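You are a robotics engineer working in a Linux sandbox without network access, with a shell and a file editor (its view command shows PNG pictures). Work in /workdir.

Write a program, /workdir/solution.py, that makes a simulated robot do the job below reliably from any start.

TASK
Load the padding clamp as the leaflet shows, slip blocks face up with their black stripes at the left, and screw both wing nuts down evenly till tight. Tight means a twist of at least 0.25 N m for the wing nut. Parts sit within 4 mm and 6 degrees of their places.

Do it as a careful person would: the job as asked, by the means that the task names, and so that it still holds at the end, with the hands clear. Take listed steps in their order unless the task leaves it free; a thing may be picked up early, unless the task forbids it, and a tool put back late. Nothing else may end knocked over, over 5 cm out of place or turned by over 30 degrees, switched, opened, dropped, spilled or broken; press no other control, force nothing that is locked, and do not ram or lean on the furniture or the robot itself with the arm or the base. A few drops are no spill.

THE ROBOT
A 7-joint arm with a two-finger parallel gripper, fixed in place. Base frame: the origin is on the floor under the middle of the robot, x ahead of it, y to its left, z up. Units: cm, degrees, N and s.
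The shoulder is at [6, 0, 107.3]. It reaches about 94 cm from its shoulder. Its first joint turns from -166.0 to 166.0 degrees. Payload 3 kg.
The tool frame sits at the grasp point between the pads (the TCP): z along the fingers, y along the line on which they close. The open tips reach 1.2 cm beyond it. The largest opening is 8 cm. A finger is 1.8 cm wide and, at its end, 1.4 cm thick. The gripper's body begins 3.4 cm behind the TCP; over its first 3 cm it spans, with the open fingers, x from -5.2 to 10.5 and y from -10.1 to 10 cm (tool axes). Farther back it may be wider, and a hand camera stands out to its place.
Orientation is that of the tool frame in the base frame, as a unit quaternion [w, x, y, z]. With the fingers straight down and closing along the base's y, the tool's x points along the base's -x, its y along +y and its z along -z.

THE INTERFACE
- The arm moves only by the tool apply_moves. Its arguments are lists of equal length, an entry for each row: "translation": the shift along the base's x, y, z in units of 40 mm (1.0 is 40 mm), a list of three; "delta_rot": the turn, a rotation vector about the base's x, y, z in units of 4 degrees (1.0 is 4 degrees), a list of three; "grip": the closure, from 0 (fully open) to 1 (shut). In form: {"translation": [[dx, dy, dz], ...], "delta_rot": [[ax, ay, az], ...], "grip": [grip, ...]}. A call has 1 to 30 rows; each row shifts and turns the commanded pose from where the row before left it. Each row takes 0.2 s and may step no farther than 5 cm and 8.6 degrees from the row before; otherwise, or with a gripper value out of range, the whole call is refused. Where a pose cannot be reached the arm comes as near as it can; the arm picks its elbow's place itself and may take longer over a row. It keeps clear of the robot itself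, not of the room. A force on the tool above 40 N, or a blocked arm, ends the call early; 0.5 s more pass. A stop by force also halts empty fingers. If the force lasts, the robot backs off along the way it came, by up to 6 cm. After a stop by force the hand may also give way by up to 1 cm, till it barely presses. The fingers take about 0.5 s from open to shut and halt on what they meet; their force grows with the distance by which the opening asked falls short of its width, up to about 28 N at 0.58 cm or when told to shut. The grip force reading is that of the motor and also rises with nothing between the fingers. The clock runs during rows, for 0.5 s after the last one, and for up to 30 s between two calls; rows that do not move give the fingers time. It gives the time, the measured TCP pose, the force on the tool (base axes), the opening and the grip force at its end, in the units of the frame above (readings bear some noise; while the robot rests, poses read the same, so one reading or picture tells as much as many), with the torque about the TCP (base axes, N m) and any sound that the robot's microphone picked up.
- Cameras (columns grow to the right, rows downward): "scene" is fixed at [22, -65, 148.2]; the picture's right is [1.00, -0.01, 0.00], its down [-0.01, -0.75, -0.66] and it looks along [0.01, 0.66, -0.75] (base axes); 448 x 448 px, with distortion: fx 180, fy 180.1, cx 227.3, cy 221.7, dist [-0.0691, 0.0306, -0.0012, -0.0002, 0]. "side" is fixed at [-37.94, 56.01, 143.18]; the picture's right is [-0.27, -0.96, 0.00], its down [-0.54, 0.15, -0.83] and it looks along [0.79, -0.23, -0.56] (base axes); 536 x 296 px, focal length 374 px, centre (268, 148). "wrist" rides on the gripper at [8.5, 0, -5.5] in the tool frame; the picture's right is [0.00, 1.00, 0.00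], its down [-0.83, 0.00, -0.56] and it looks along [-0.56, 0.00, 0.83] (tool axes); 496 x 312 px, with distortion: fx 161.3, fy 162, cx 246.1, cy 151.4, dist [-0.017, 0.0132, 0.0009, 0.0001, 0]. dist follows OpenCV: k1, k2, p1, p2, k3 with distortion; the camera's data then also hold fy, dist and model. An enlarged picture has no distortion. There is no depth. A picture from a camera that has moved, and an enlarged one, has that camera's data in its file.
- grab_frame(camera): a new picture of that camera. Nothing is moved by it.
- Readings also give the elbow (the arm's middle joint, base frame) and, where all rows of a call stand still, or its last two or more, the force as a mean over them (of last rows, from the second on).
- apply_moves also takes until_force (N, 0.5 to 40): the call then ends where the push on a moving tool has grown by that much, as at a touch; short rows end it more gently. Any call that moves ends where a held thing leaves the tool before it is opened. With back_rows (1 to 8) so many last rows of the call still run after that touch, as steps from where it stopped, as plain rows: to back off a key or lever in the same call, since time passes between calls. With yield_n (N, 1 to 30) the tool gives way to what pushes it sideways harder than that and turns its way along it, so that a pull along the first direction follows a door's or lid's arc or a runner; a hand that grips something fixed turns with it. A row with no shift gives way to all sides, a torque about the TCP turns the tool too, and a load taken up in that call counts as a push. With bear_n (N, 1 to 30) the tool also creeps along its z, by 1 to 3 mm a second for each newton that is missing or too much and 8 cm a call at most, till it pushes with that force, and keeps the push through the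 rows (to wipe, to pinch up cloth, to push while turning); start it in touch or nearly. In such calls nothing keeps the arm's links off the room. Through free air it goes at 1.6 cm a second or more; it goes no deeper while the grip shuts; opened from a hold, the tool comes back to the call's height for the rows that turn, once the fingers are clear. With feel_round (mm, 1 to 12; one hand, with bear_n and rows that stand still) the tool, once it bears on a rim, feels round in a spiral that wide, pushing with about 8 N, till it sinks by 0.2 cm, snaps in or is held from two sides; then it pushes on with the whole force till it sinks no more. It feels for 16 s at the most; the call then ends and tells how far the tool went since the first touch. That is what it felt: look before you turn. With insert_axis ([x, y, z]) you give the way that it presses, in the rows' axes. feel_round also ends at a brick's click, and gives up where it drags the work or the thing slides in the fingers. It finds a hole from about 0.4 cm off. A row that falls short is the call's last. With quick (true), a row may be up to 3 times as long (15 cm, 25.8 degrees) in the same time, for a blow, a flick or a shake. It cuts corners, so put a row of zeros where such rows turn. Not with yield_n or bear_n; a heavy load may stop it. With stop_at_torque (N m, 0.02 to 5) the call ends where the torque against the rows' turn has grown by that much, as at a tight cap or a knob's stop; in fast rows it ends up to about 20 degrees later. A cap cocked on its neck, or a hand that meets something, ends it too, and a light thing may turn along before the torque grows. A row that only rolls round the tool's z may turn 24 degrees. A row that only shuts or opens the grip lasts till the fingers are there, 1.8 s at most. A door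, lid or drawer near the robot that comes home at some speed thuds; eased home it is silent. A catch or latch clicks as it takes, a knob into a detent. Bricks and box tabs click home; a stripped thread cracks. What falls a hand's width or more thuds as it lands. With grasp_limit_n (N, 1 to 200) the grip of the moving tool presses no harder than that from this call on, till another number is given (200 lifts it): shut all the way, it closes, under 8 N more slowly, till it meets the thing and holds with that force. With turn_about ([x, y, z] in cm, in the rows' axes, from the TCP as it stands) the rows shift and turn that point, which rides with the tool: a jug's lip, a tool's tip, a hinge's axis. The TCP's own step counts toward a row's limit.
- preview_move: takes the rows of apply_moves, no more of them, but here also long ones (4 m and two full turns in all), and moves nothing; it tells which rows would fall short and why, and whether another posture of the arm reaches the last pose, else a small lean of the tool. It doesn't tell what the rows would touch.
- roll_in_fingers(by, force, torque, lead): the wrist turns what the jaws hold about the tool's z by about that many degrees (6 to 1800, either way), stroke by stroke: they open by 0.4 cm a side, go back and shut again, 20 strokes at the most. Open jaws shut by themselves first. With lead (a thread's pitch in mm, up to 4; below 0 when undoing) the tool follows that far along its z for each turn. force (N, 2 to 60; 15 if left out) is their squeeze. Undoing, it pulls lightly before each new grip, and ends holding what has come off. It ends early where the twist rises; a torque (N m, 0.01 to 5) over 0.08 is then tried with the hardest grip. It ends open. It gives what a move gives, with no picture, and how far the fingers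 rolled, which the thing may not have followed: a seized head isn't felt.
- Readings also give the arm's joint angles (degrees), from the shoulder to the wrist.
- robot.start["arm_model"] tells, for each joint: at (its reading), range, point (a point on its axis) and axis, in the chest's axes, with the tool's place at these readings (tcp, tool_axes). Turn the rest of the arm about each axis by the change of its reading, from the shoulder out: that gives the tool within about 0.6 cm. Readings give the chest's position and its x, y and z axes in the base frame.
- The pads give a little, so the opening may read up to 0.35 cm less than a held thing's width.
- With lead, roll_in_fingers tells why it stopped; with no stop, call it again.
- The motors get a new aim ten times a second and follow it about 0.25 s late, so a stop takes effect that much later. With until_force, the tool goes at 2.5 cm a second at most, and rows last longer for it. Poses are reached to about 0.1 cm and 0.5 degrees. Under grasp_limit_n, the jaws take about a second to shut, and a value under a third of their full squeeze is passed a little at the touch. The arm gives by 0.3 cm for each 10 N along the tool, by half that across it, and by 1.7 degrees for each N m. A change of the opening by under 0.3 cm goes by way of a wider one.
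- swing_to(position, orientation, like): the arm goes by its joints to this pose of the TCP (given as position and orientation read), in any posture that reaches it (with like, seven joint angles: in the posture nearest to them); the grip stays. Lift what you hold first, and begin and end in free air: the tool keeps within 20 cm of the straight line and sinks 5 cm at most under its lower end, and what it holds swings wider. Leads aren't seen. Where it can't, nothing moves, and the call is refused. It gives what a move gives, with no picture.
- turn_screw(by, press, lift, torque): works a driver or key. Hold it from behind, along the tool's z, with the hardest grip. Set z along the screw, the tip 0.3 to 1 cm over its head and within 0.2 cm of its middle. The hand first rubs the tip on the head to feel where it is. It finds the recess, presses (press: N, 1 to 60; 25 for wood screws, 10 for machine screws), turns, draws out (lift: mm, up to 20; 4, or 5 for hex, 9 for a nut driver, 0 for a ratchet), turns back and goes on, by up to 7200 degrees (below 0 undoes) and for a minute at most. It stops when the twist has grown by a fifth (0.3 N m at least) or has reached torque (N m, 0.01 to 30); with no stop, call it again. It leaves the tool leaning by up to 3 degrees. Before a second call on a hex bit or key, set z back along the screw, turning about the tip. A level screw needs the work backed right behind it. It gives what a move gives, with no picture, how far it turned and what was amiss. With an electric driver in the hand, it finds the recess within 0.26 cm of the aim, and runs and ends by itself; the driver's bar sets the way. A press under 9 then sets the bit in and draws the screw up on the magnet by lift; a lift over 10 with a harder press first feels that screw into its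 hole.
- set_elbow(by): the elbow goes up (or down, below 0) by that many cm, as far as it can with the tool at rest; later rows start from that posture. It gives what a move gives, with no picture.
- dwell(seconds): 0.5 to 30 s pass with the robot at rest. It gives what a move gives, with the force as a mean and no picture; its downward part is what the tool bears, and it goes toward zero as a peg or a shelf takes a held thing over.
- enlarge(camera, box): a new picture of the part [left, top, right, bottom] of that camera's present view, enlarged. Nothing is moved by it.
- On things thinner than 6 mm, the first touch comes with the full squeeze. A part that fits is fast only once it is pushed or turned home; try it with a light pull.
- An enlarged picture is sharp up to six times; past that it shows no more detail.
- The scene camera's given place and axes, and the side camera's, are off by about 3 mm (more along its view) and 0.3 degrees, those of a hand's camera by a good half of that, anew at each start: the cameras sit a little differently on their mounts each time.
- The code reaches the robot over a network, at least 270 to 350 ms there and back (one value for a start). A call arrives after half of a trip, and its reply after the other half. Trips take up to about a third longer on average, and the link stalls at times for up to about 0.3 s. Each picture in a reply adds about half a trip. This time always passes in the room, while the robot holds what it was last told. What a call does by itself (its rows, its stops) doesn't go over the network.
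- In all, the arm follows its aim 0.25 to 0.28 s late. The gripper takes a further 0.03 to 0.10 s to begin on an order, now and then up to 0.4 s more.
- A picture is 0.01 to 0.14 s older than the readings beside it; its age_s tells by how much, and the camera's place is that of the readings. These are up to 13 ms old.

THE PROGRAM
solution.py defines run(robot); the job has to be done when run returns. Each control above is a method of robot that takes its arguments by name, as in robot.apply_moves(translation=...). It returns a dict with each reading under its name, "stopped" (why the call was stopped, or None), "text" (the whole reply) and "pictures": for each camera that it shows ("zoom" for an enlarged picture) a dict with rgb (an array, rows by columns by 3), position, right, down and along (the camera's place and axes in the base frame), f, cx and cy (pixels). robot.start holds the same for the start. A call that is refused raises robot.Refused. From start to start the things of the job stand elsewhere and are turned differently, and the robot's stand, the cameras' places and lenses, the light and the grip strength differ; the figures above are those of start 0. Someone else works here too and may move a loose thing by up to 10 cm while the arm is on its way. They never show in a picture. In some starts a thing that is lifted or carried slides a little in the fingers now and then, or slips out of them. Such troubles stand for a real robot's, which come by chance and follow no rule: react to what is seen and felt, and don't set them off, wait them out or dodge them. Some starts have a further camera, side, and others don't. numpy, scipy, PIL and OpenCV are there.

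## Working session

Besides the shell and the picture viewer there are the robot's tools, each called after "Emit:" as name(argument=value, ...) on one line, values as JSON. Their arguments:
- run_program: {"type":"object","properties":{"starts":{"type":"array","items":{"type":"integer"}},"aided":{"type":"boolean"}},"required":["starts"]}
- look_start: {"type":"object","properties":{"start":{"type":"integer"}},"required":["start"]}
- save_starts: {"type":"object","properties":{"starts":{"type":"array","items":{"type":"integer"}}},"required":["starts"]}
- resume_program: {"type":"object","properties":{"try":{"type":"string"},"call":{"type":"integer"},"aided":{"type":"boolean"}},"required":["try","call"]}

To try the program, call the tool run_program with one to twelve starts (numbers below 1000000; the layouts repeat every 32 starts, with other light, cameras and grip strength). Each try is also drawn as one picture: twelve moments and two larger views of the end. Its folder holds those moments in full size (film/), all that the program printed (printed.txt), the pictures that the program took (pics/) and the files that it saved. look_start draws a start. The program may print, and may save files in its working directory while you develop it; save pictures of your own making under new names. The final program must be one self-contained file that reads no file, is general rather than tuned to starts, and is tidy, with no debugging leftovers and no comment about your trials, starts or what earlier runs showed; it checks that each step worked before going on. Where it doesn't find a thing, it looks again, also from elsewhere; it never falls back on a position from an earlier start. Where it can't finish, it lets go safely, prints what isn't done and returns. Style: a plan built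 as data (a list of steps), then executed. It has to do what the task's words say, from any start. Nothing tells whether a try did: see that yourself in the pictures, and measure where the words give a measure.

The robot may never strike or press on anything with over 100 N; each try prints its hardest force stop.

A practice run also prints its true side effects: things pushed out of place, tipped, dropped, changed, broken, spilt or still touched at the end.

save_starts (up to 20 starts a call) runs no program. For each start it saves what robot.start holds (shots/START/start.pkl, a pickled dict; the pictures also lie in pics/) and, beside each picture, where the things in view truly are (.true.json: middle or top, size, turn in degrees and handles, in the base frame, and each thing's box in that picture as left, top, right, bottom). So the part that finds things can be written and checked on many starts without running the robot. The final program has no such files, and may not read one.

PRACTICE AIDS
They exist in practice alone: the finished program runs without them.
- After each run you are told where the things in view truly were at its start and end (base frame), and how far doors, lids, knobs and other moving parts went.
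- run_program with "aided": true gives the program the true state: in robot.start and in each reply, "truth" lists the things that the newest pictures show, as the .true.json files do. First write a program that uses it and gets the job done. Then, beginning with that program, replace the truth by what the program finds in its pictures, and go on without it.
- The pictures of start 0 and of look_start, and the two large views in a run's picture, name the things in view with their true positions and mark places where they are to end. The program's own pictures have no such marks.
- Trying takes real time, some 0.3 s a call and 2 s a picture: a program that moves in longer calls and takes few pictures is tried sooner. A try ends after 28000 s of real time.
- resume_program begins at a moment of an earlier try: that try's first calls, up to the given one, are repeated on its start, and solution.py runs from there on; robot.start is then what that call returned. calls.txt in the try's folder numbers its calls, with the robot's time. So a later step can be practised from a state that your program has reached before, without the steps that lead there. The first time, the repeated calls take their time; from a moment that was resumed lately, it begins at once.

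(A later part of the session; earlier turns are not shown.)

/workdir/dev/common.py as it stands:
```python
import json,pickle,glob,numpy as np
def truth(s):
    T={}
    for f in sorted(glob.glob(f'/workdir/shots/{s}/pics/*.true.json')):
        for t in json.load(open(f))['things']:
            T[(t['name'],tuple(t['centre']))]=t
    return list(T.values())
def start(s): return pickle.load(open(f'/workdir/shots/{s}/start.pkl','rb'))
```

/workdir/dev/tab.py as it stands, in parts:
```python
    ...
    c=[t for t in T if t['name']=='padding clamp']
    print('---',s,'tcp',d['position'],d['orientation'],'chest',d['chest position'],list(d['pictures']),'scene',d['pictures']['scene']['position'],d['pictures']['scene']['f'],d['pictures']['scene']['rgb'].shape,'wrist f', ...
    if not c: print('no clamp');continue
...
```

```bash
cd /workdir/dev; grep -E '^---|clamp \[|no clamp' tab.txt | cut -c1-200; python3 -c "
from common import *
for s in (6,8,11,12):
    print(s)
    for t in truth(s): print('  ',t['name'],t['centre'],t['yaw'],t['size'])
"
```

```text
--- 0 tcp [39.9, 9.67, 111.33] [0.0, 0.0, 1.0, 0.0] chest [-0.01, 0.0, 107.29] ['scene', 'wrist', 'side'] scene [ 22.  -65.  148.2] 180.0 (448, 448, 3) wrist f 161.3 (312, 496, 3)
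  clamp [47.5, 37.6, 81.9] -45.0 [24.0, 9.0, 11.8] [76.0, 87.8]
--- 1 tcp [44.03, 18.63, 103.83] [0.0, 0.0, 1.0, 0.0] chest [-0.01, -0.01, 107.29] ['scene', 'wrist', 'side'] scene [  5.   50.  132.2] 230.3 (448, 448, 3) wrist f 161.3 (312, 496, 3)
  clamp [47.5, 44.7, 81.9] -45.0 [24.0, 9.0, 11.8] [76.0, 87.8]
--- 2 tcp [30.38, 37.86, 101.09] [0.0, 0.0, 1.0, 0.0] chest [0.01, -0.01, 107.3] ['scene', 'wrist', 'side'] scene [ 40.  -50.  132.2] 235.8 (448, 448, 3) wrist f 161.3 (312, 496, 3)
  clamp [51.1, 34.1, 81.9] -45.0 [24.0, 9.0, 11.8] [76.0, 87.8]
--- 3 tcp [39.31, 28.43, 102.36] [0.0, 0.0, 1.0, 0.0] chest [-0.01, 0.0, 107.3] ['scene', 'wrist', 'side'] scene [  5.   50.  148.2] 190.7 (448, 448, 3) wrist f 161.3 (312, 496, 3)
  clamp [33.4, 44.7, 81.9] -45.0 [24.0, 9.0, 11.8] [76.0, 87.8]
--- 4 tcp [38.56, 29.43, 111.24] [0.0, 0.0, 1.0, 0.0] chest [-0.01, -0.01, 107.31] ['scene', 'wrist', 'side'] scene [ 40.   65.  148.2] 210.8 (448, 448, 3) wrist f 161.3 (312, 496, 3)
  clamp [47.5, 30.5, 81.9] -45.0 [24.0, 9.0, 11.8] [76.0, 87.8]
--- 5 tcp [36.58, 31.85, 110.37] [0.0, 0.0, 1.0, 0.0] chest [0.01, -0.02, 107.31] ['scene', 'wrist', 'side'] scene [ 40.  -50.  148.2] 183.3 (448, 448, 3) wrist f 161.3 (312, 496, 3)
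  clamp [51.1, 41.2, 81.9] -45.0 [24.0, 9.0, 11.8] [76.0, 87.8]
--- 6 tcp [49.6, -5.69, 109.85] [0.0, 0.0, 1.0, 0.0] chest [-0.0, -0.02, 107.3] ['scene', 'wrist', 'side'] scene [ 22.  -65.  148.2] 224.5 (448, 448, 3) wrist f 161.3 (312, 496, 3)
no clamp
--- 7 tcp [40.23, 12.24, 101.88] [0.0, 0.0, 1.0, 0.0] chest [-0.01, 0.01, 107.31] ['scene', 'wrist', 'side'] scene [  5.   50.  132.2] 218.7 (448, 448, 3) wrist f 161.3 (312, 496, 3)
  clamp [44.0, 41.2, 81.9] -45.0 [24.0, 9.0, 11.8] [76.0, 87.8]
--- 8 tcp [51.58, -3.54, 107.93] [0.0, 0.0, 1.0, 0.0] chest [-0.0, 0.0, 107.31] ['scene', 'wrist', 'side'] scene [  5.   65.  148.2] 190.4 (448, 448, 3) wrist f 161.3 (312, 496, 3)
no clamp
--- 9 tcp [11.32, 46.83, 102.44] [0.0, 0.0, 1.0, 0.0] chest [-0.02, 0.02, 107.29] ['scene', 'wrist', 'side'] scene [ 40.   65.  148.2] 213.1 (448, 448, 3) wrist f 161.3 (312, 496, 3)
  clamp [33.4, 37.6, 81.9] -45.0 [24.0, 9.0, 11.8] [76.0, 87.8]
--- 10 tcp [48.08, 7.26, 101.34] [0.0, 0.0, 1.0, 0.0] chest [0.0, 0.0, 107.32] ['scene', 'wrist', 'side'] scene [ 22.  -50.  132.2] 181.7 (448, 448, 3) wrist f 161.3 (312, 496, 3)
  clamp [47.5, 37.6, 81.9] -45.0 [24.0, 9.0, 11.8] [76.0, 87.8]
--- 11 tcp [47.81, -8.31, 101.82] [0.0, 0.0, 1.0, 0.0] chest [-0.01, -0.01, 107.3] ['scene', 'wrist', 'side'] scene [ 22.03  64.93 132.1 ] 172.3 (448, 448, 3) wrist f 161.3 (312, 496, 3)
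no clamp
--- 12 tcp [50.17, 2.98, 108.25] [0.0, 0.0, 1.0, 0.0] chest [0.0, -0.0, 107.3] ['scene', 'wrist', 'side'] scene [ 22.  -50.  132.2] 197.4 (448, 448, 3) wrist f 161.3 (312, 496, 3)
no clamp
--- 13 tcp [21.13, 48.79, 100.83] [0.0, 0.0, 1.0, 0.0] chest [0.01, -0.0, 107.31] ['scene', 'wrist', 'side'] scene [ 40.  -50.  132.1] 247.4 (448, 448, 3) wrist f 161.3 (312, 496, 3)
  clamp [44.0, 41.2, 81.9] -45.0 [24.0, 9.0, 11.8] [76.0, 87.8]
--- 14 tcp [30.4, 37.81, 110.59] [0.0, 0.0, 1.0, 0.0] chest [-0.0, 0.0, 107.31] ['scene', 'wrist', 'side'] scene [ 40.   65.  148.2] 201.6 (448, 448, 3) wrist f 161.3 (312, 496, 3)
  clamp [47.5, 30.5, 81.9] -45.0 [24.0, 9.0, 11.8] [76.0, 87.8]
--- 15 tcp [38.54, 29.46, 104.6] [0.0, 0.0, 1.0, 0.0] chest [-0.01, -0.0, 107.29] ['scene', 'wrist', 'side'] scene [ 22.  -50.  148.2] 182.4 (448, 448, 3) wrist f 161.3 (312, 496, 3)
  clamp [36.9, 41.2, 81.9] -45.0 [24.0, 9.0, 11.8] [76.0, 87.8]
--- 16 tcp [36.49, 31.97, 106.09] [0.0, 0.0, 1.0, 0.0] chest [0.01, -0.01, 107.3] ['scene', 'wrist', 'side'] scene [ 40.   50.  132.2] 172.9 (448, 448, 3) wrist f 161.3 (312, 496, 3)
  clamp [44.0, 41.2, 81.9] -45.0 [24.0, 9.0, 11.8] [76.0, 87.8]
--- 17 tcp [42.12, 31.14, 105.35] [0.0, 0.0, 1.0, 0.0] chest [-0.01, -0.0, 107.31] ['scene', 'wrist', 'side'] scene [  5.   65.  132.2] 194.2 (448, 448, 3) wrist f 161.3 (312, 496, 3)
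  clamp [65.2, 8.0, 81.9] -90.0 [24.0, 9.0, 11.8] [76.0, 87.8]
--- 18 tcp [41.47, 11.25, 106.94] [0.0, 0.0, 1.0, 0.0] chest [-0.0, 0.02, 107.3] ['scene', 'wrist', 'side'] scene [ 40.   65.  148.2] 188.8 (448, 448, 3) wrist f 161.3 (312, 496, 3)
  clamp [36.9, 41.2, 81.9] -45.0 [24.0, 9.0, 11.8] [76.0, 87.8]
--- 19 tcp [11.06, 36.23, 111.05] [0.0, 0.0, 1.0, 0.0] chest [-0.01, 0.02, 107.3] ['scene', 'wrist', 'side'] scene [ 22.  -50.  148.2] 211.4 (448, 448, 3) wrist f 161.3 (312, 496, 3)
no clamp
--- 20 tcp [40.37, 38.74, 110.56] [0.0, 0.0, 1.0, 0.0] chest [-0.0, -0.02, 107.3] ['scene', 'wrist', 'side'] scene [ 22.  -50.  132.1] 200.7 (448, 448, 3) wrist f 161.3 (312, 496, 3)
  clamp [47.5, 37.6, 81.9] -45.0 [24.0, 9.0, 11.8] [76.0, 87.8]
--- 21 tcp [39.32, 26.69, 105.28] [0.0, 0.0, 1.0, 0.0] chest [0.02, -0.0, 107.29] ['scene', 'wrist', 'side'] scene [ 22.   65.  132.2] 172.7 (448, 448, 3) wrist f 161.3 (312, 496, 3)
  clamp [40.4, 37.6, 81.9] -45.0 [24.0, 9.0, 11.8] [76.0, 87.8]
--- 22 tcp [40.04, 9.15, 109.79] [0.0, 0.0, 1.0, 0.0] chest [-0.01, -0.01, 107.3] ['scene', 'wrist', 'side'] scene [  5.   50.  132.2] 173.2 (448, 448, 3) wrist f 161.3 (312, 496, 3)
no clamp
--- 23 tcp [29.4, 39.62, 103.95] [0.0, 0.0, 1.0, 0.0] chest [0.0, 0.02, 107.29] ['scene', 'wrist', 'side'] scene [ 40.  -65.  148.2] 215.3 (448, 448, 3) wrist f 161.3 (312, 496, 3)
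  clamp [40.4, 44.7, 81.9] -45.0 [24.0, 9.0, 11.8] [76.0, 87.8]
--- 24 tcp [40.16, 25.37, 110.9] [0.0, 0.0, 1.0, 0.0] chest [-0.01, -0.0, 107.3] ['scene', 'wrist', 'side'] scene [  5.   50.  148.2] 222.2 (448, 448, 3) wrist f 161.3 (312, 496, 3)
  clamp [51.1, 41.2, 81.9] -45.0 [24.0, 9.0, 11.8] [76.0, 87.8]
--- 25 tcp [6.59, 48.63, 107.08] [0.0, 0.0, 1.0, 0.0] chest [-0.01, 0.0, 107.3] ['scene', 'wrist', 'side'] scene [ 40.   50.  148.2] 240.4 (448, 448, 3) wrist f 161.3 (312, 496, 3)
  clamp [36.9, 48.2, 81.9] -45.0 [24.0, 9.0, 11.8] [76.0, 87.8]
--- 26 tcp [39.93, 39.24, 104.98] [0.0, 0.0, 1.0, 0.0] chest [0.0, 0.01, 107.32] ['scene', 'wrist', 'side'] scene [ 40.  -50.  132.2] 190.5 (448, 448, 3) wrist f 161.3 (312, 496, 3)
  clamp [54.6, 44.7, 81.9] -45.0 [24.0, 9.0, 11.8] [76.0, 87.8]
--- 27 tcp [39.37, 11.63, 108.74] [0.0, 0.0, 1.0, 0.0] chest [-0.0, 0.01, 107.32] ['scene', 'wrist', 'side'] scene [ 22.   50.  148.2] 179.5 (448, 448, 3) wrist f 161.3 (312, 496, 3)
no clamp
--- 28 tcp [45.24, 2.0, 107.31] [0.0, 0.0, 1.0, 0.0] chest [-0.01, -0.0, 107.29] ['scene', 'wrist', 'side'] scene [ 22.   65.  148.2] 172.6 (448, 448, 3) wrist f 161.3 (312, 496, 3)
no clamp
--- 29 tcp [31.88, 36.56, 110.71] [0.0, 0.0, 1.0, 0.0] chest [-0.0, 0.02, 107.31] ['scene', 'wrist', 'side'] scene [ 40.   65.  148.2] 216.6 (448, 448, 3) wrist f 161.3 (312, 496, 3)
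  clamp [47.5, 37.6, 81.9] -45.0 [24.0, 9.0, 11.8] [76.0, 87.8]
--- 30 tcp [38.55, 12.82, 101.96] [0.0, 0.0, 1.0, 0.0] chest [0.02, -0.0, 107.29] ['scene', 'wrist', 'side'] scene [  5.   50.  132.2] 235.3 (448, 448, 3) wrist f 161.3 (312, 496, 3)
  clamp [47.5, 37.6, 81.9] -45.0 [24.0, 9.0, 11.8] [76.0, 87.8]
--- 31 tcp [20.82, 42.6, 103.43] [0.0, 0.0, 1.0, 0.0] chest [0.0, -0.0, 107.3] ['scene', 'wrist', 'side'] scene [ 22.  -50.  148.2] 219.2 (448, 448, 3) wrist f 161.3 (312, 496, 3)
  clamp [47.5, 44.7, 81.9] -45.0 [24.0, 9.0, 11.8] [76.0, 87.8]
6
   yellow slip block [29.0, 67.5, 76.8] 141.0 [14.0, 5.4, 1.6]
   pink slip block [23.9, 53.4, 76.8] -76.0 [14.0, 5.4, 1.6]
   white slip block [60.9, 14.1, 76.8] -45.0 [14.0, 5.4, 1.6]
   green slip block [65.7, 25.7, 76.8] -66.0 [14.0, 5.4, 1.6]
   plywood pressing board [79.7, 16.1, 76.8] 47.0 [14.0, 5.4, 1.6]
   brown clamp bar [46.3, 29.4, 76.7] 141.0 [23.2, 2.8, 1.4]
   wing nut [42.6, 75.0, 77.0] -144.0 [4.2, 1.8, 2.1]
   wing nut [29.8, 75.6, 77.0] -42.0 [4.2, 1.8, 2.1]
8
   yellow slip block [32.9, 54.7, 76.8] -49.0 [14.0, 5.4, 1.6]
   pink slip block [25.8, 44.9, 76.8] 129.0 [14.0, 5.4, 1.6]
   white slip block [58.5, 11.7, 76.8] -69.0 [14.0, 5.4, 1.6]
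   green slip block [64.5, 20.2, 76.8] -40.0 [14.0, 5.4, 1.6]
   plywood pressing board [76.1, 25.5, 76.8] 4.0 [14.0, 5.4, 1.6]
   brown clamp bar [44.0, 28.1, 76.7] -41.0 [23.2, 2.8, 1.4]
   wing nut [38.2, 66.0, 77.0] 178.0 [4.2, 1.8, 2.1]
   wing nut [23.1, 73.2, 77.0] 179.0 [4.2, 1.8, 2.1]
11
   yellow slip block [29.2, 58.3, 76.8] -45.0 [14.0, 5.4, 1.6]
   pink slip block [21.5, 50.1, 76.8] 139.0 [14.0, 5.4, 1.6]
   white slip block [58.2, 14.5, 76.8] -41.0 [14.0, 5.4, 1.6]
   green slip block [66.3, 17.9, 76.8] -47.0 [14.0, 5.4, 1.6]
   plywood pressing board [79.9, 22.1, 76.8] -104.0 [14.0, 5.4, 1.6]
   brown clamp bar [41.9, 27.6, 76.7] -30.0 [23.2, 2.8, 1.4]
   wing nut [37.8, 50.7, 77.0] 19.0 [4.2, 1.8, 2.1]
   wing nut [38.8, 66.0, 77.0] -108.0 [4.2, 1.8, 2.1]
12
   yellow slip block [29.1, 62.0, 76.8] -34.0 [14.0, 5.4, 1.6]
   pink slip block [24.0, 52.8, 76.8] -38.0 [14.0, 5.4, 1.6]
   white slip block [60.0, 17.9, 76.8] -44.0 [14.0, 5.4, 1.6]
   green slip block [62.8, 29.3, 76.8] 134.0 [14.0, 5.4, 1.6]
   plywood pressing board [80.8, 22.8, 76.8] -122.0 [14.0, 5.4, 1.6]
   brown clamp bar [39.8, 37.7, 76.7] -38.0 [23.2, 2.8, 1.4]
   wing nut [33.4, 70.9, 77.0] 80.0 [4.2, 1.8, 2.1]
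   wing nut [25.6, 78.1, 77.0] 130.0 [4.2, 1.8, 2.1]
```

```bash
cd /workdir/dev; cat > sheet.py <<'E'
from common import *
import cv2
for name,rng in (('a',range(0,12)),('b',range(12,24)),('c',range(24,32))):
    ims=[]
    for s in rng:
        im=start(s)['pictures']['scene']['rgb'].copy(); cv2.putText(im,str(s),(5,25),0,0.9,(255,0,0),2); ims.append(im)
    while len(ims)%4: ims.append(ims[0]*0)
    cv2.imwrite(f'sheet_{name}.png',np.vstack([np.hstack(ims[i:i+4]) for i in range(0,len(ims),4)])[...,::-1])
E
python3 sheet.py
```

```text
(no output)
```

View /workdir/dev/sheet_a.png

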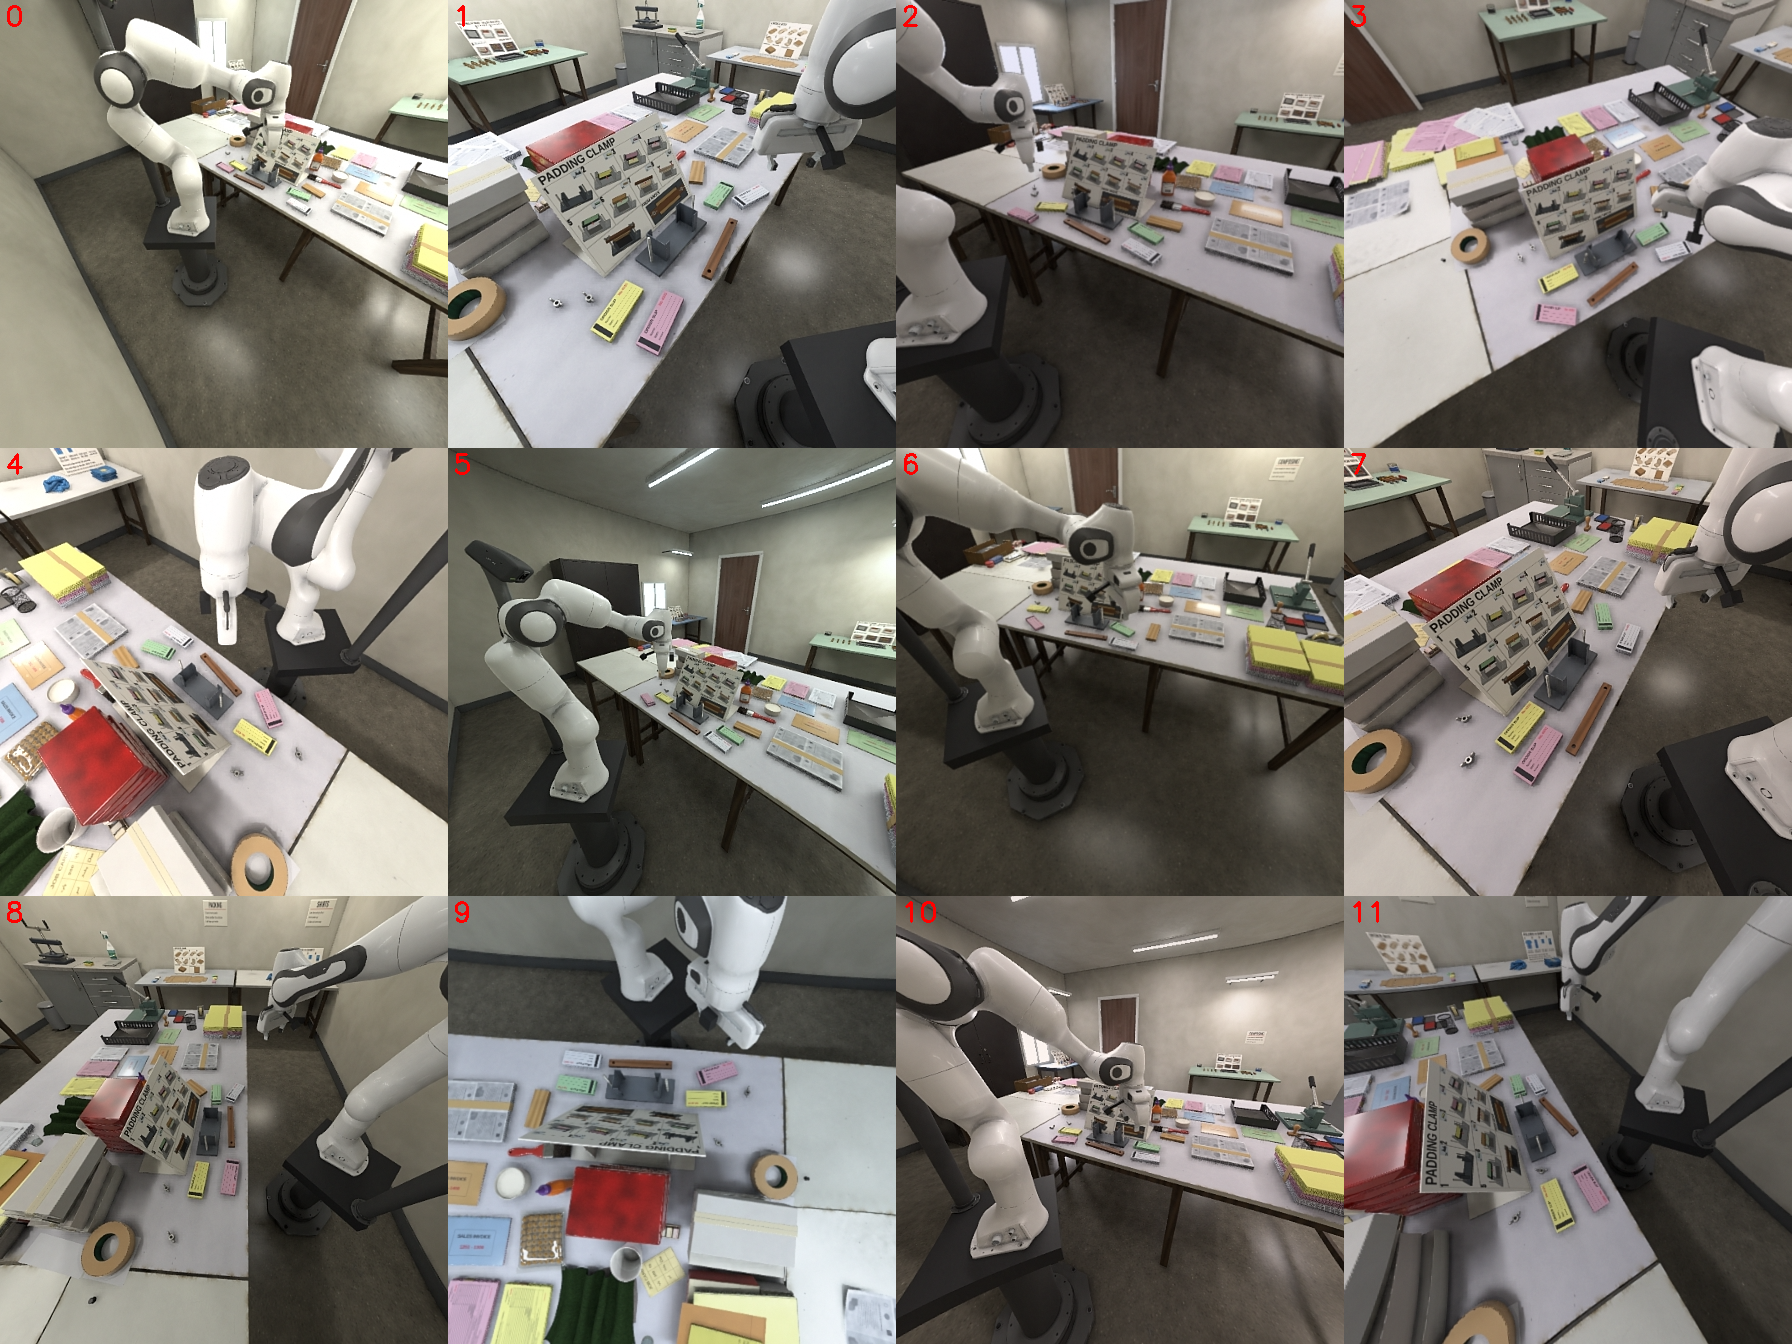

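```bash
cd /workdir; cat > dev/lib0.py <<'E'
import numpy as np, pickle
from scipy.spatial.transform import Rotation as Rot
def q2R(q): return Rot.from_quat([q[1],q[2],q[3],q[0]]).as_matrix()
def down(yaw,pitch=0):
    return Rot.from_euler('z',yaw,degrees=True).as_matrix()@Rot.from_euler('y',pitch,degrees=True).as_matrix()@np.diag([-1.,1,-1])
class Arm:
    def __init__(s,robot):
        s.r=robot; s.last=robot.start; s.p=np.array(robot.start['position'],float); s.R=q2R(robot.start['orientation']); s.g=0; s.n=0
    def go(s,p=None,R=None,g=None,step=3.5,**kw):
        p=s.p if p is None else np.array(p,float); R=s.R if R is None else R; g=s.g if g is None else g
        rv=Rot.from_matrix(R@s.R.T).as_rotvec(degrees=True); d=p-s.p
        n=int(max(1,np.ceil(np.linalg.norm(d)/step),np.ceil(np.linalg.norm(rv)/8)))
        k=n
        while k>0:
            m=min(k,30);k-=m
            s.last=s.r.apply_moves(translation=[list(d/n/4)]*m,delta_rot=[list(rv/n/4)]*m,grip=[g]*m,**kw)
        s.p=p;s.R=R;s.g=g
        l=s.last
        print('go',np.round(p,2),'->',l['position'],l['stopped'],l['wrist_force'],l['ft_torque'],l['gripper_width'],l['finger_force'],l['joint angles'],l['time_s'])
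        return l
    def save(s,name,rep):
        with open(name+'.pkl','wb') as f: pickle.dump(rep,f)
E
cat dev/lib0.py > solution.py; cat >> solution.py <<'E'
def run(robot):
    a=Arm(robot)
    print([m for m in dir(robot) if not m.startswith('_')])
    T={t['name']:t for t in robot.start['truth']} if isinstance(robot.start['truth'],list) else None
    print(robot.start['truth'])
    c=T['padding clamp']; yaw=c['yaw']+90; C=np.array(c['centre']); C[2]=76
    u=np.array([np.cos(np.radians(c['yaw'])),np.sin(np.radians(c['yaw'])),0]); v=np.array([-u[1],u[0],0]); z=np.array([0,0,1.])
    r=a.go(C-12*v+28*z,down(yaw)); print(r['text'],list(r),list(r['pictures']))
    r=robot.grab_frame(camera='wrist'); print(r['text'],list(r))
    r=robot.enlarge(camera='wrist',box=[130,130,362,290]); print(r['text'],{k:(v if k!='rgb' else v.shape) for k,v in r['pictures']['zoom'].items()})
    r=a.go(C-8*v+26*z,down(yaw,-25))
    r=robot.grab_frame(camera='wrist')
    for b in ([100,40,396,240],[100,40,250,140],[246,40,396,140],[100,120,250,220],[246,120,396,220]):
        r=robot.enlarge(camera='wrist',box=b); print(r['text'],{k:(v if k!='rgb' else v.shape) for k,v in r['pictures']['zoom'].items()})
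    r=a.go(C-6*v+17*z,down(yaw))
    r=robot.grab_frame(camera='wrist')
    r=robot.enlarge(camera='wrist',box=[130,50,362,240])
    r=a.go(C-28*u-4*v+20*z,down(yaw,15))
    r=robot.grab_frame(camera='wrist')
    r=robot.enlarge(camera='wrist',box=[130,50,362,240])
    r=a.go(C+28*u-4*v+20*z,down(yaw,15))
    r=robot.grab_frame(camera='wrist')
    r=robot.enlarge(camera='wrist',box=[130,50,362,240])
E
```

```text
(no output)
```

Emit:
run_program(starts=[0], aided=true)

```text
start 0: the program ran to its end; ended at 19 s after 19 calls; force stops 0; side effects: none; picture: runs/004_start0/film.png
truly, at the start (base frame, cm): yellow slip block middle [31.4, 52.1, 76.8], turned -50.0 degrees; pink slip block middle [21.8, 50.1, 76.8], turned -47.0 degrees; white slip block middle [63.9, 9.0, 76.8], turned 132.0 degrees; green slip block middle [66.6, 19.8, 76.8], turned -34.0 degrees; plywood pressing board middle [77.2, 23.0, 76.8], turned -52.0 degrees; brown clamp bar middle [37.4, 33.1, 76.7], turned -40.0 degrees; wing nut middle [35.6, 62.6, 77.0], turned 99.0 degrees; wing nut middle [24.3, 70.2, 77.0], turned 168.0 degrees; padding clamp middle [47.5, 37.6, 81.9], turned -45.0 degrees
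truly, at the end (base frame, cm): yellow slip block middle [31.4, 52.1, 76.8], turned -50.0 degrees; pink slip block middle [21.8, 50.1, 76.8], turned -47.0 degrees; white slip block middle [63.9, 9.0, 76.8], turned 132.0 degrees; green slip block middle [66.6, 19.8, 76.8], turned -34.0 degrees; plywood pressing board middle [77.2, 23.0, 76.8], turned -52.0 degrees; brown clamp bar middle [37.4, 33.1, 76.7], turned -40.0 degrees; wing nut middle [35.6, 62.6, 77.0], turned 99.0 degrees; wing nut middle [24.3, 70.2, 77.0], turned 168.0 degrees; padding clamp middle [47.5, 37.6, 81.9], turned -45.0 degrees; paste brush middle [87.7, 32.5, 76.8], turned 143.0 degrees; leaflet middle [59.4, 49.5, 89.3], turned -45.0 degrees; banded photocopy stack middle [99.0, 4.2, 76.9], turned 137.0 degrees; glue bottle middle [86.3, 48.1, 84.7], turned 155.0 degrees; paste tub middle [99.7, 36.1, 78.0], turned 135.0 degrees
ruth', 'pictures'] []
taken ['stopped', 'text', 'taken', 'truth', 'pictures']
1.95 times; it has an f, cx and cy of its own {'position': array([ 33.02,  23.06, 109.46]), 'right': array([-0.7055,  0.7087,  0.0026]), 'down': array([0.5862, 0.5814, 0.5642]), 'along': array([ 0.3984,  0.3996, -0.8257]), 'f': 314.2, 'cx': 248.1, 'cy': 41.8, 'age_s': 0.104, 'rgb': (312, 496, 3)}
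go [ 41.84  31.94 102.  ] -> [41.85, 32.03, 102.01] None [0.4, -0.7, -0.1] [0.0, 0.0, -0.03] 8.01 0.2 [34.0, -15.7, 8.7, 153.1, 10.2, 17.9, -11.0] 4.7
1.56 times; it has an f, cx and cy of its own {'position': array([ 34.81,  24.97, 103.41]), 'right': array([-7.048e-01,  7.094e-01, -4.000e-04]), 'down': array([0.365 , 0.363 , 0.8573]), 'along': array([ 0.6084,  0.6041, -0.5148]), 'f': 251.1, 'cx': 245.0, 'cy': 173.8, 'age_s': 0.113, 'rgb': (312, 496, 3)}
3.10 times; it has an f, cx and cy of its own {'position': array([ 34.81,  24.97, 103.42]), 'right': array([-7.049e-01,  7.093e-01, -4.000e-04]), 'down': array([0.3649, 0.3631, 0.8573]), 'along': array([ 0.6083,  0.6041, -0.5148]), 'f': 500.2, 'cx': 469.6, 'cy': 346.6, 'age_s': 0.098, 'rgb': (312, 496, 3)}
3.10 times; it has an f, cx and cy of its own {'position': array([ 34.81,  24.97, 103.42]), 'right': array([-7.049e-01,  7.094e-01, -4.000e-04]), 'down': array([0.365 , 0.3631, 0.8573]), 'along': array([ 0.6083,  0.6041, -0.5148]), 'f': 500.2, 'cx': 14.5, 'cy': 346.6, 'age_s': 0.096, 'rgb': (312, 496, 3)}
3.11 times; it has an f, cx and cy of its own {'position': array([ 34.81,  24.97, 103.42]), 'right': array([-7.049e-01,  7.094e-01, -4.000e-04]), 'down': array([0.365 , 0.3631, 0.8573]), 'along': array([ 0.6083,  0.604 , -0.5148]), 'f': 502.3, 'cx': 470.5, 'cy': 98.2, 'age_s': 0.087, 'rgb': (312, 496, 3)}
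3.11 times; it has an f, cx and cy of its own {'position': array([ 34.81,  24.97, 103.42]), 'right': array([-7.048e-01,  7.094e-01, -4.000e-04]), 'down': array([0.365 , 0.3631, 0.8573]), 'along': array([ 0.6083,  0.6041, -0.5148]), 'f': 502.3, 'cx': 13.6, 'cy': 98.2, 'age_s': 0.095, 'rgb': (312, 496, 3)}
go [43.26 33.36 93.  ] -> [43.26, 33.36, 92.98] None [0.9, 0.0, 0.5] [0.0, 0.05, -0.01] 8.01 0.1 [30.3, 4.4, 11.5, 136.4, -1.6, 39.5, -1.8] 9.2
go [24.87 54.57 96.  ] -> [24.88, 54.64, 95.97] None [0.3, 0.5, -0.5] [0.0, 0.01, 0.0] 8.01 0.1 [47.8, 21.2, 23.5, 106.9, -2.1, 67.3, 27.1] 12.9
go [64.47 14.97 96.  ] -> [64.37, 15.11, 96.08] None [0.0, 0.4, -0.2] [-0.01, 0.03, 0.02] 8.01 0.0 [14.1, 23.4, 2.7, 101.0, -8.5, 69.2, -24.3] 17.9
```

```bash
cd /workdir/runs/004_start0; ls -R . | head -70; cut -c1-400 printed.txt | head -30; cat calls.txt | cut -c1-200
```

```text
.:
calls.txt
film
film.png
pics
printed.txt
solution.py

./film:
00_0s.png
01_0s.png
02_5s.png
03_5s.png
04_5s.png
05_10s.png
06_10s.png
07_18s.png
08_18s.png
09_18s.png
10_19s.png
11_19s.png

./pics:
000_scene.json
000_scene.png
000_side.json
000_side.png
000_wrist.json
000_wrist.png
002_wrist.json
002_wrist.png
003_zoom.json
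003_zoom.png
005_wrist.json
005_wrist.png
007_zoom.json
007_zoom.png
008_zoom.json
008_zoom.png
009_zoom.json
009_zoom.png
010_zoom.json
010_zoom.png
011_zoom.json
011_zoom.png
013_wrist.json
013_wrist.png
014_zoom.json
014_zoom.png
017_wrist.json
017_wrist.png
018_zoom.json
018_zoom.png
021_wrist.json
021_wrist.png
022_zoom.json
022_zoom.png
['Refused', 'start']
[{'name': 'yellow slip block', 'centre': [31.4, 52.1, 76.8], 'size': [14.0, 5.4, 1.6], 'yaw': -50.0, 'tilt': 0, 'foot_top_z': [76.0, 77.6]}, {'name': 'pink slip block', 'centre': [21.8, 50.1, 76.8], 'size': [14.0, 5.4, 1.6], 'yaw': -47.0, 'tilt': 0, 'foot_top_z': [76.0, 77.6]}, {'name': 'white slip block', 'centre': [63.9, 9.0, 76.8], 'size': [14.0, 5.4, 1.6], 'yaw': 132.0, 'tilt': 0, 'foot_top_z'
go [ 39.01  29.11 104.  ] -> [38.97, 29.08, 103.98] None [0.1, -0.4, -0.4] [-0.01, -0.04, 0.02] 8.01 0.1 [31.2, -16.7, 9.9, 141.4, 3.5, 55.1, -6.4] 2.1
time_s: 2.1
position: [38.97, 29.08, 103.98]
orientation: [0.0, -0.384, 0.923, 0.001]
wrist_force: [0.1, -0.4, -0.4]
ft_torque: [-0.01, -0.04, 0.02]
gripper_width: 8.01
finger_force: 0.1
joint angles: [31.2, -16.7, 9.9, 141.4, 3.5, 55.1, -6.4]
elbow: [4.22, 0.53, 139.91]
joints allow a turn about the tool's z of: [130.0, -210.0]
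chest position: [-0.01, 0.0, 107.29]
chest axes: [[1.0, 0.0001, 0.0], [-0.0001, 1.0, 0.0], [0.0, 0.0, 1.0]] ['stopped', 'text', 'time_s', 'position', 'orientation', 'wrist_force', 'ft_torque', 'gripper_width', 'finger_force', 'joint angles', 'elbow', "joints allow a turn about the tool's z of", 'chest position', 'chest axes', 'truth', 'pictures'] []
taken ['stopped', 'text', 'taken', 'truth', 'pictures']
1.95 times; it has an f, cx and cy of its own {'position': array([ 33.02,  23.06, 109.46]), 'right': array([-0.7055,  0.7087,  0.0026]), 'down': array([0.5862, 0.5814, 0.5642]), 'along': array([ 0.3984,  0.3996, -0.8257]), 'f': 314.2, 'cx': 248.1, 'cy': 41.8, 'age_s': 0.104, 'rgb': (312, 496, 3)}
go [ 41.84  31.94 102.  ] -> [41.85, 32.03, 102.01] None [0.4, -0.7, -0.1] [0.0, 0.0, -0.03] 8.01 0.2 [34.0, -15.7, 8.7, 153.1, 10.2, 17.9, -11.0] 4.7
1.56 times; it has an f, cx and cy of its own {'position': array([ 34.81,  24.97, 103.41]), 'right': array([-7.048e-01,  7.094e-01, -4.000e-04]), 'down': array([0.365 , 0.363 , 0.8573]), 'along': array([ 0.6084,  0.6041, -0.5148]), 'f': 251.1, 'cx': 245.0, 'cy': 173.8, 'age_s': 0.113, 'rgb': (312, 496, 3)}
3.10 times; it has an f, cx and cy of its own {'position': array([ 34.81,  24.97, 103.42]), 'right': array([-7.049e-01,  7.093e-01, -4.000e-04]), 'down': array([0.3649, 0.3631, 0.8573]), 'along': array([ 0.6083,  0.6041, -0.5148]), 'f': 500.2, 'cx': 469.6, 'cy': 346.6, 'age_s': 0.098, 'rgb': (312, 496, 3)}
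3.10 times; it has an f, cx and cy of its own {'position': array([ 34.81,  24.97, 103.42]), 'right': array([-7.049e-01,  7.094e-01, -4.000e-04]), 'down': array([0.365 , 0.3631, 0.8573]), 'along': array([ 0.6083,  0.6041, -0.5148]), 'f': 500.2, 'cx': 14.5, 'cy': 346.6, 'age_s': 0.096, 'rgb': (312, 496, 3)}
3.11 times; it has an f, cx and cy of its own {'position': array([ 34.81,  24.97, 103.42]), 'right': array([-7.049e-01,  7.094e-01, -4.000e-04]), 'down': array([0.365 , 0.3631, 0.8573]), 'along': array([ 0.6083,  0.604 , -0.5148]), 'f': 502.3, 'cx': 470.5, 'cy': 98.2, 'age_s': 0.087, 'rgb': (312, 496, 3)}
3.11 times; it has an f, cx and cy of its own {'position': array([ 34.81,  24.97, 103.42]), 'right': array([-7.048e-01,  7.094e-01, -4.000e-04]), 'down': array([0.365 , 0.3631, 0.8573]), 'along': array([ 0.6083,  0.6041, -0.5148]), 'f': 502.3, 'cx': 13.6, 'cy': 98.2, 'age_s': 0.095, 'rgb': (312, 496, 3)}
go [43.26 33.36 93.  ] -> [43.26, 33.36, 92.98] None [0.9, 0.0, 0.5] [0.0, 0.05, -0.01] 8.01 0.1 [30.3, 4.4, 11.5, 136.4, -1.6, 39.5, -1.8] 9.2
go [24.87 54.57 96.  ] -> [24.88, 54.64, 95.97] None [0.3, 0.5, -0.5] [0.0, 0.01, 0.0] 8.01 0.1 [47.8, 21.2, 23.5, 106.9, -2.1, 67.3, 27.1] 12.9
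go [64.47 14.97 96.  ] -> [64.37, 15.11, 96.08] None [0.0, 0.4, -0.2] [-0.01, 0.03, 0.02] 8.01 0.0 [14.1, 23.4, 2.7, 101.0, -8.5, 69.2, -24.3] 17.9
1 2.1 s apply_moves
2 2.4 s grab_frame
3 2.9 s enlarge
4 4.7 s apply_moves
5 5.0 s grab_frame
6 5.5 s enlarge
7 6.0 s enlarge
8 6.5 s enlarge
9 7.0 s enlarge
10 7.4 s enlarge
11 9.2 s apply_moves
12 9.6 s grab_frame
13 10.1 s enlarge
14 12.9 s apply_moves
15 13.2 s grab_frame
16 13.7 s enlarge
17 17.9 s apply_moves
18 18.2 s grab_frame
19 18.7 s enlarge
```

View /workdir/runs/004_start0/film.png

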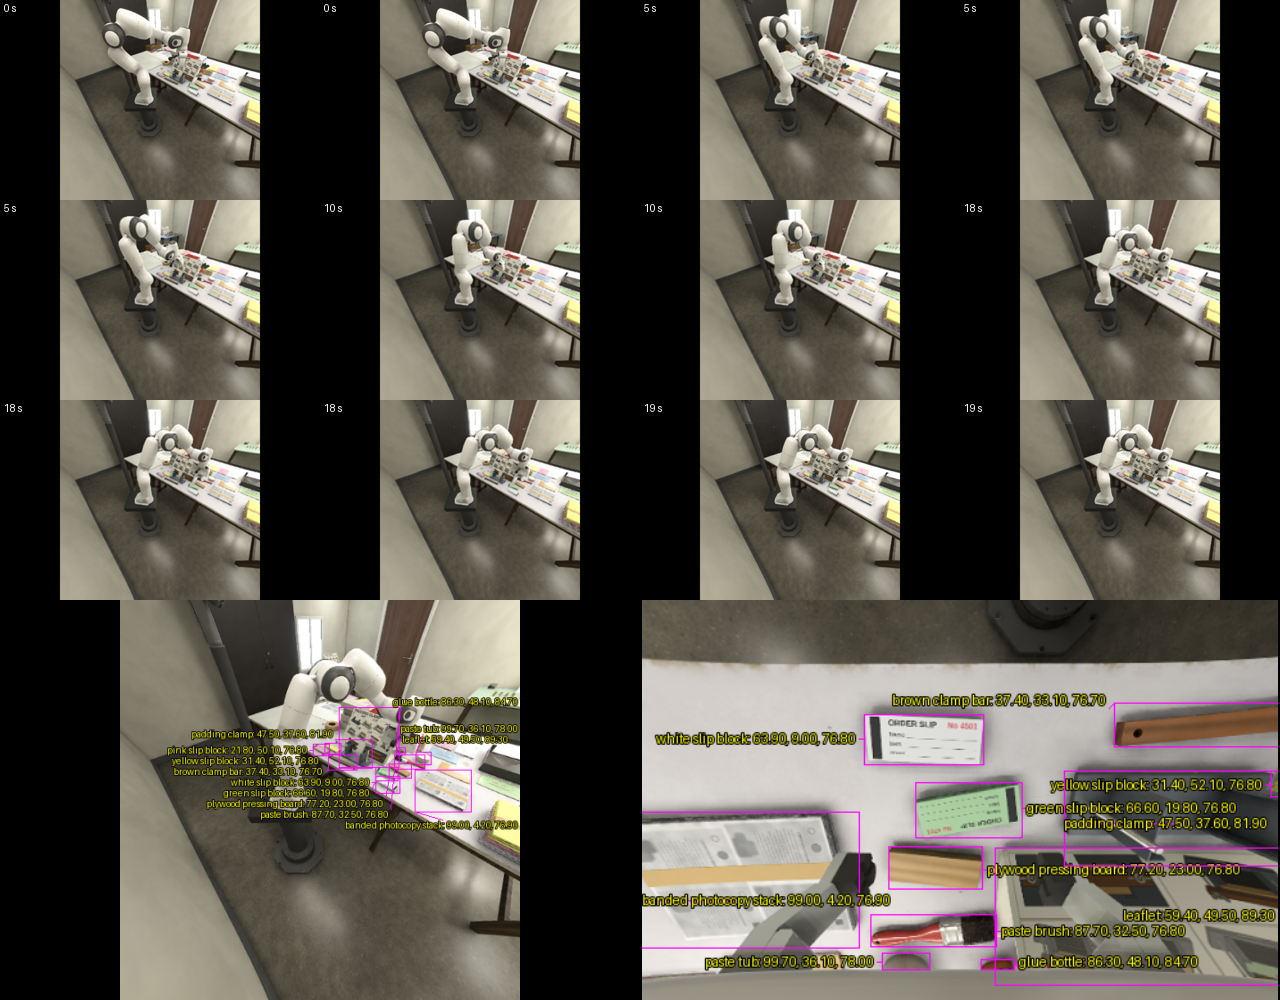

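```bash
cd /workdir; cat > dev/mont.py <<'E'
import sys,cv2,numpy as np,os
# mont.py out cols scale rot files...
out,cols,sc,rot=sys.argv[1],int(sys.argv[2]),float(sys.argv[3]),int(sys.argv[4])
ims=[]
for f in sys.argv[5:]:
    im=cv2.imread(f)
    if rot: im=im[::-1,::-1]
    im=cv2.resize(im,None,fx=sc,fy=sc,interpolation=cv2.INTER_CUBIC if sc>=1 else cv2.INTER_AREA)
    cv2.putText(im,os.path.basename(f)[:-4],(4,14),0,0.45,(0,0,255),1)
    ims.append(im)
h=max(i.shape[0] for i in ims);w=max(i.shape[1] for i in ims)
ims=[np.pad(i,((0,h-i.shape[0]),(0,w-i.shape[1]),(0,0))) for i in ims]
while len(ims)%cols: ims.append(ims[0]*0)
cv2.imwrite(out,np.vstack([np.hstack(ims[i:i+cols]) for i in range(0,len(ims),cols)]))
E
P=runs/004_start0/pics; python3 dev/mont.py dev/m1.png 2 1.7 1 $P/003_zoom.png $P/005_wrist.png $P/011_zoom.png $P/010_zoom.png; python3 dev/mont.py dev/m2.png 2 1.7 1 $P/013_wrist.png $P/014_zoom.png $P/017_wrist.png $P/018_zoom.png
```

```text
(no output)
```

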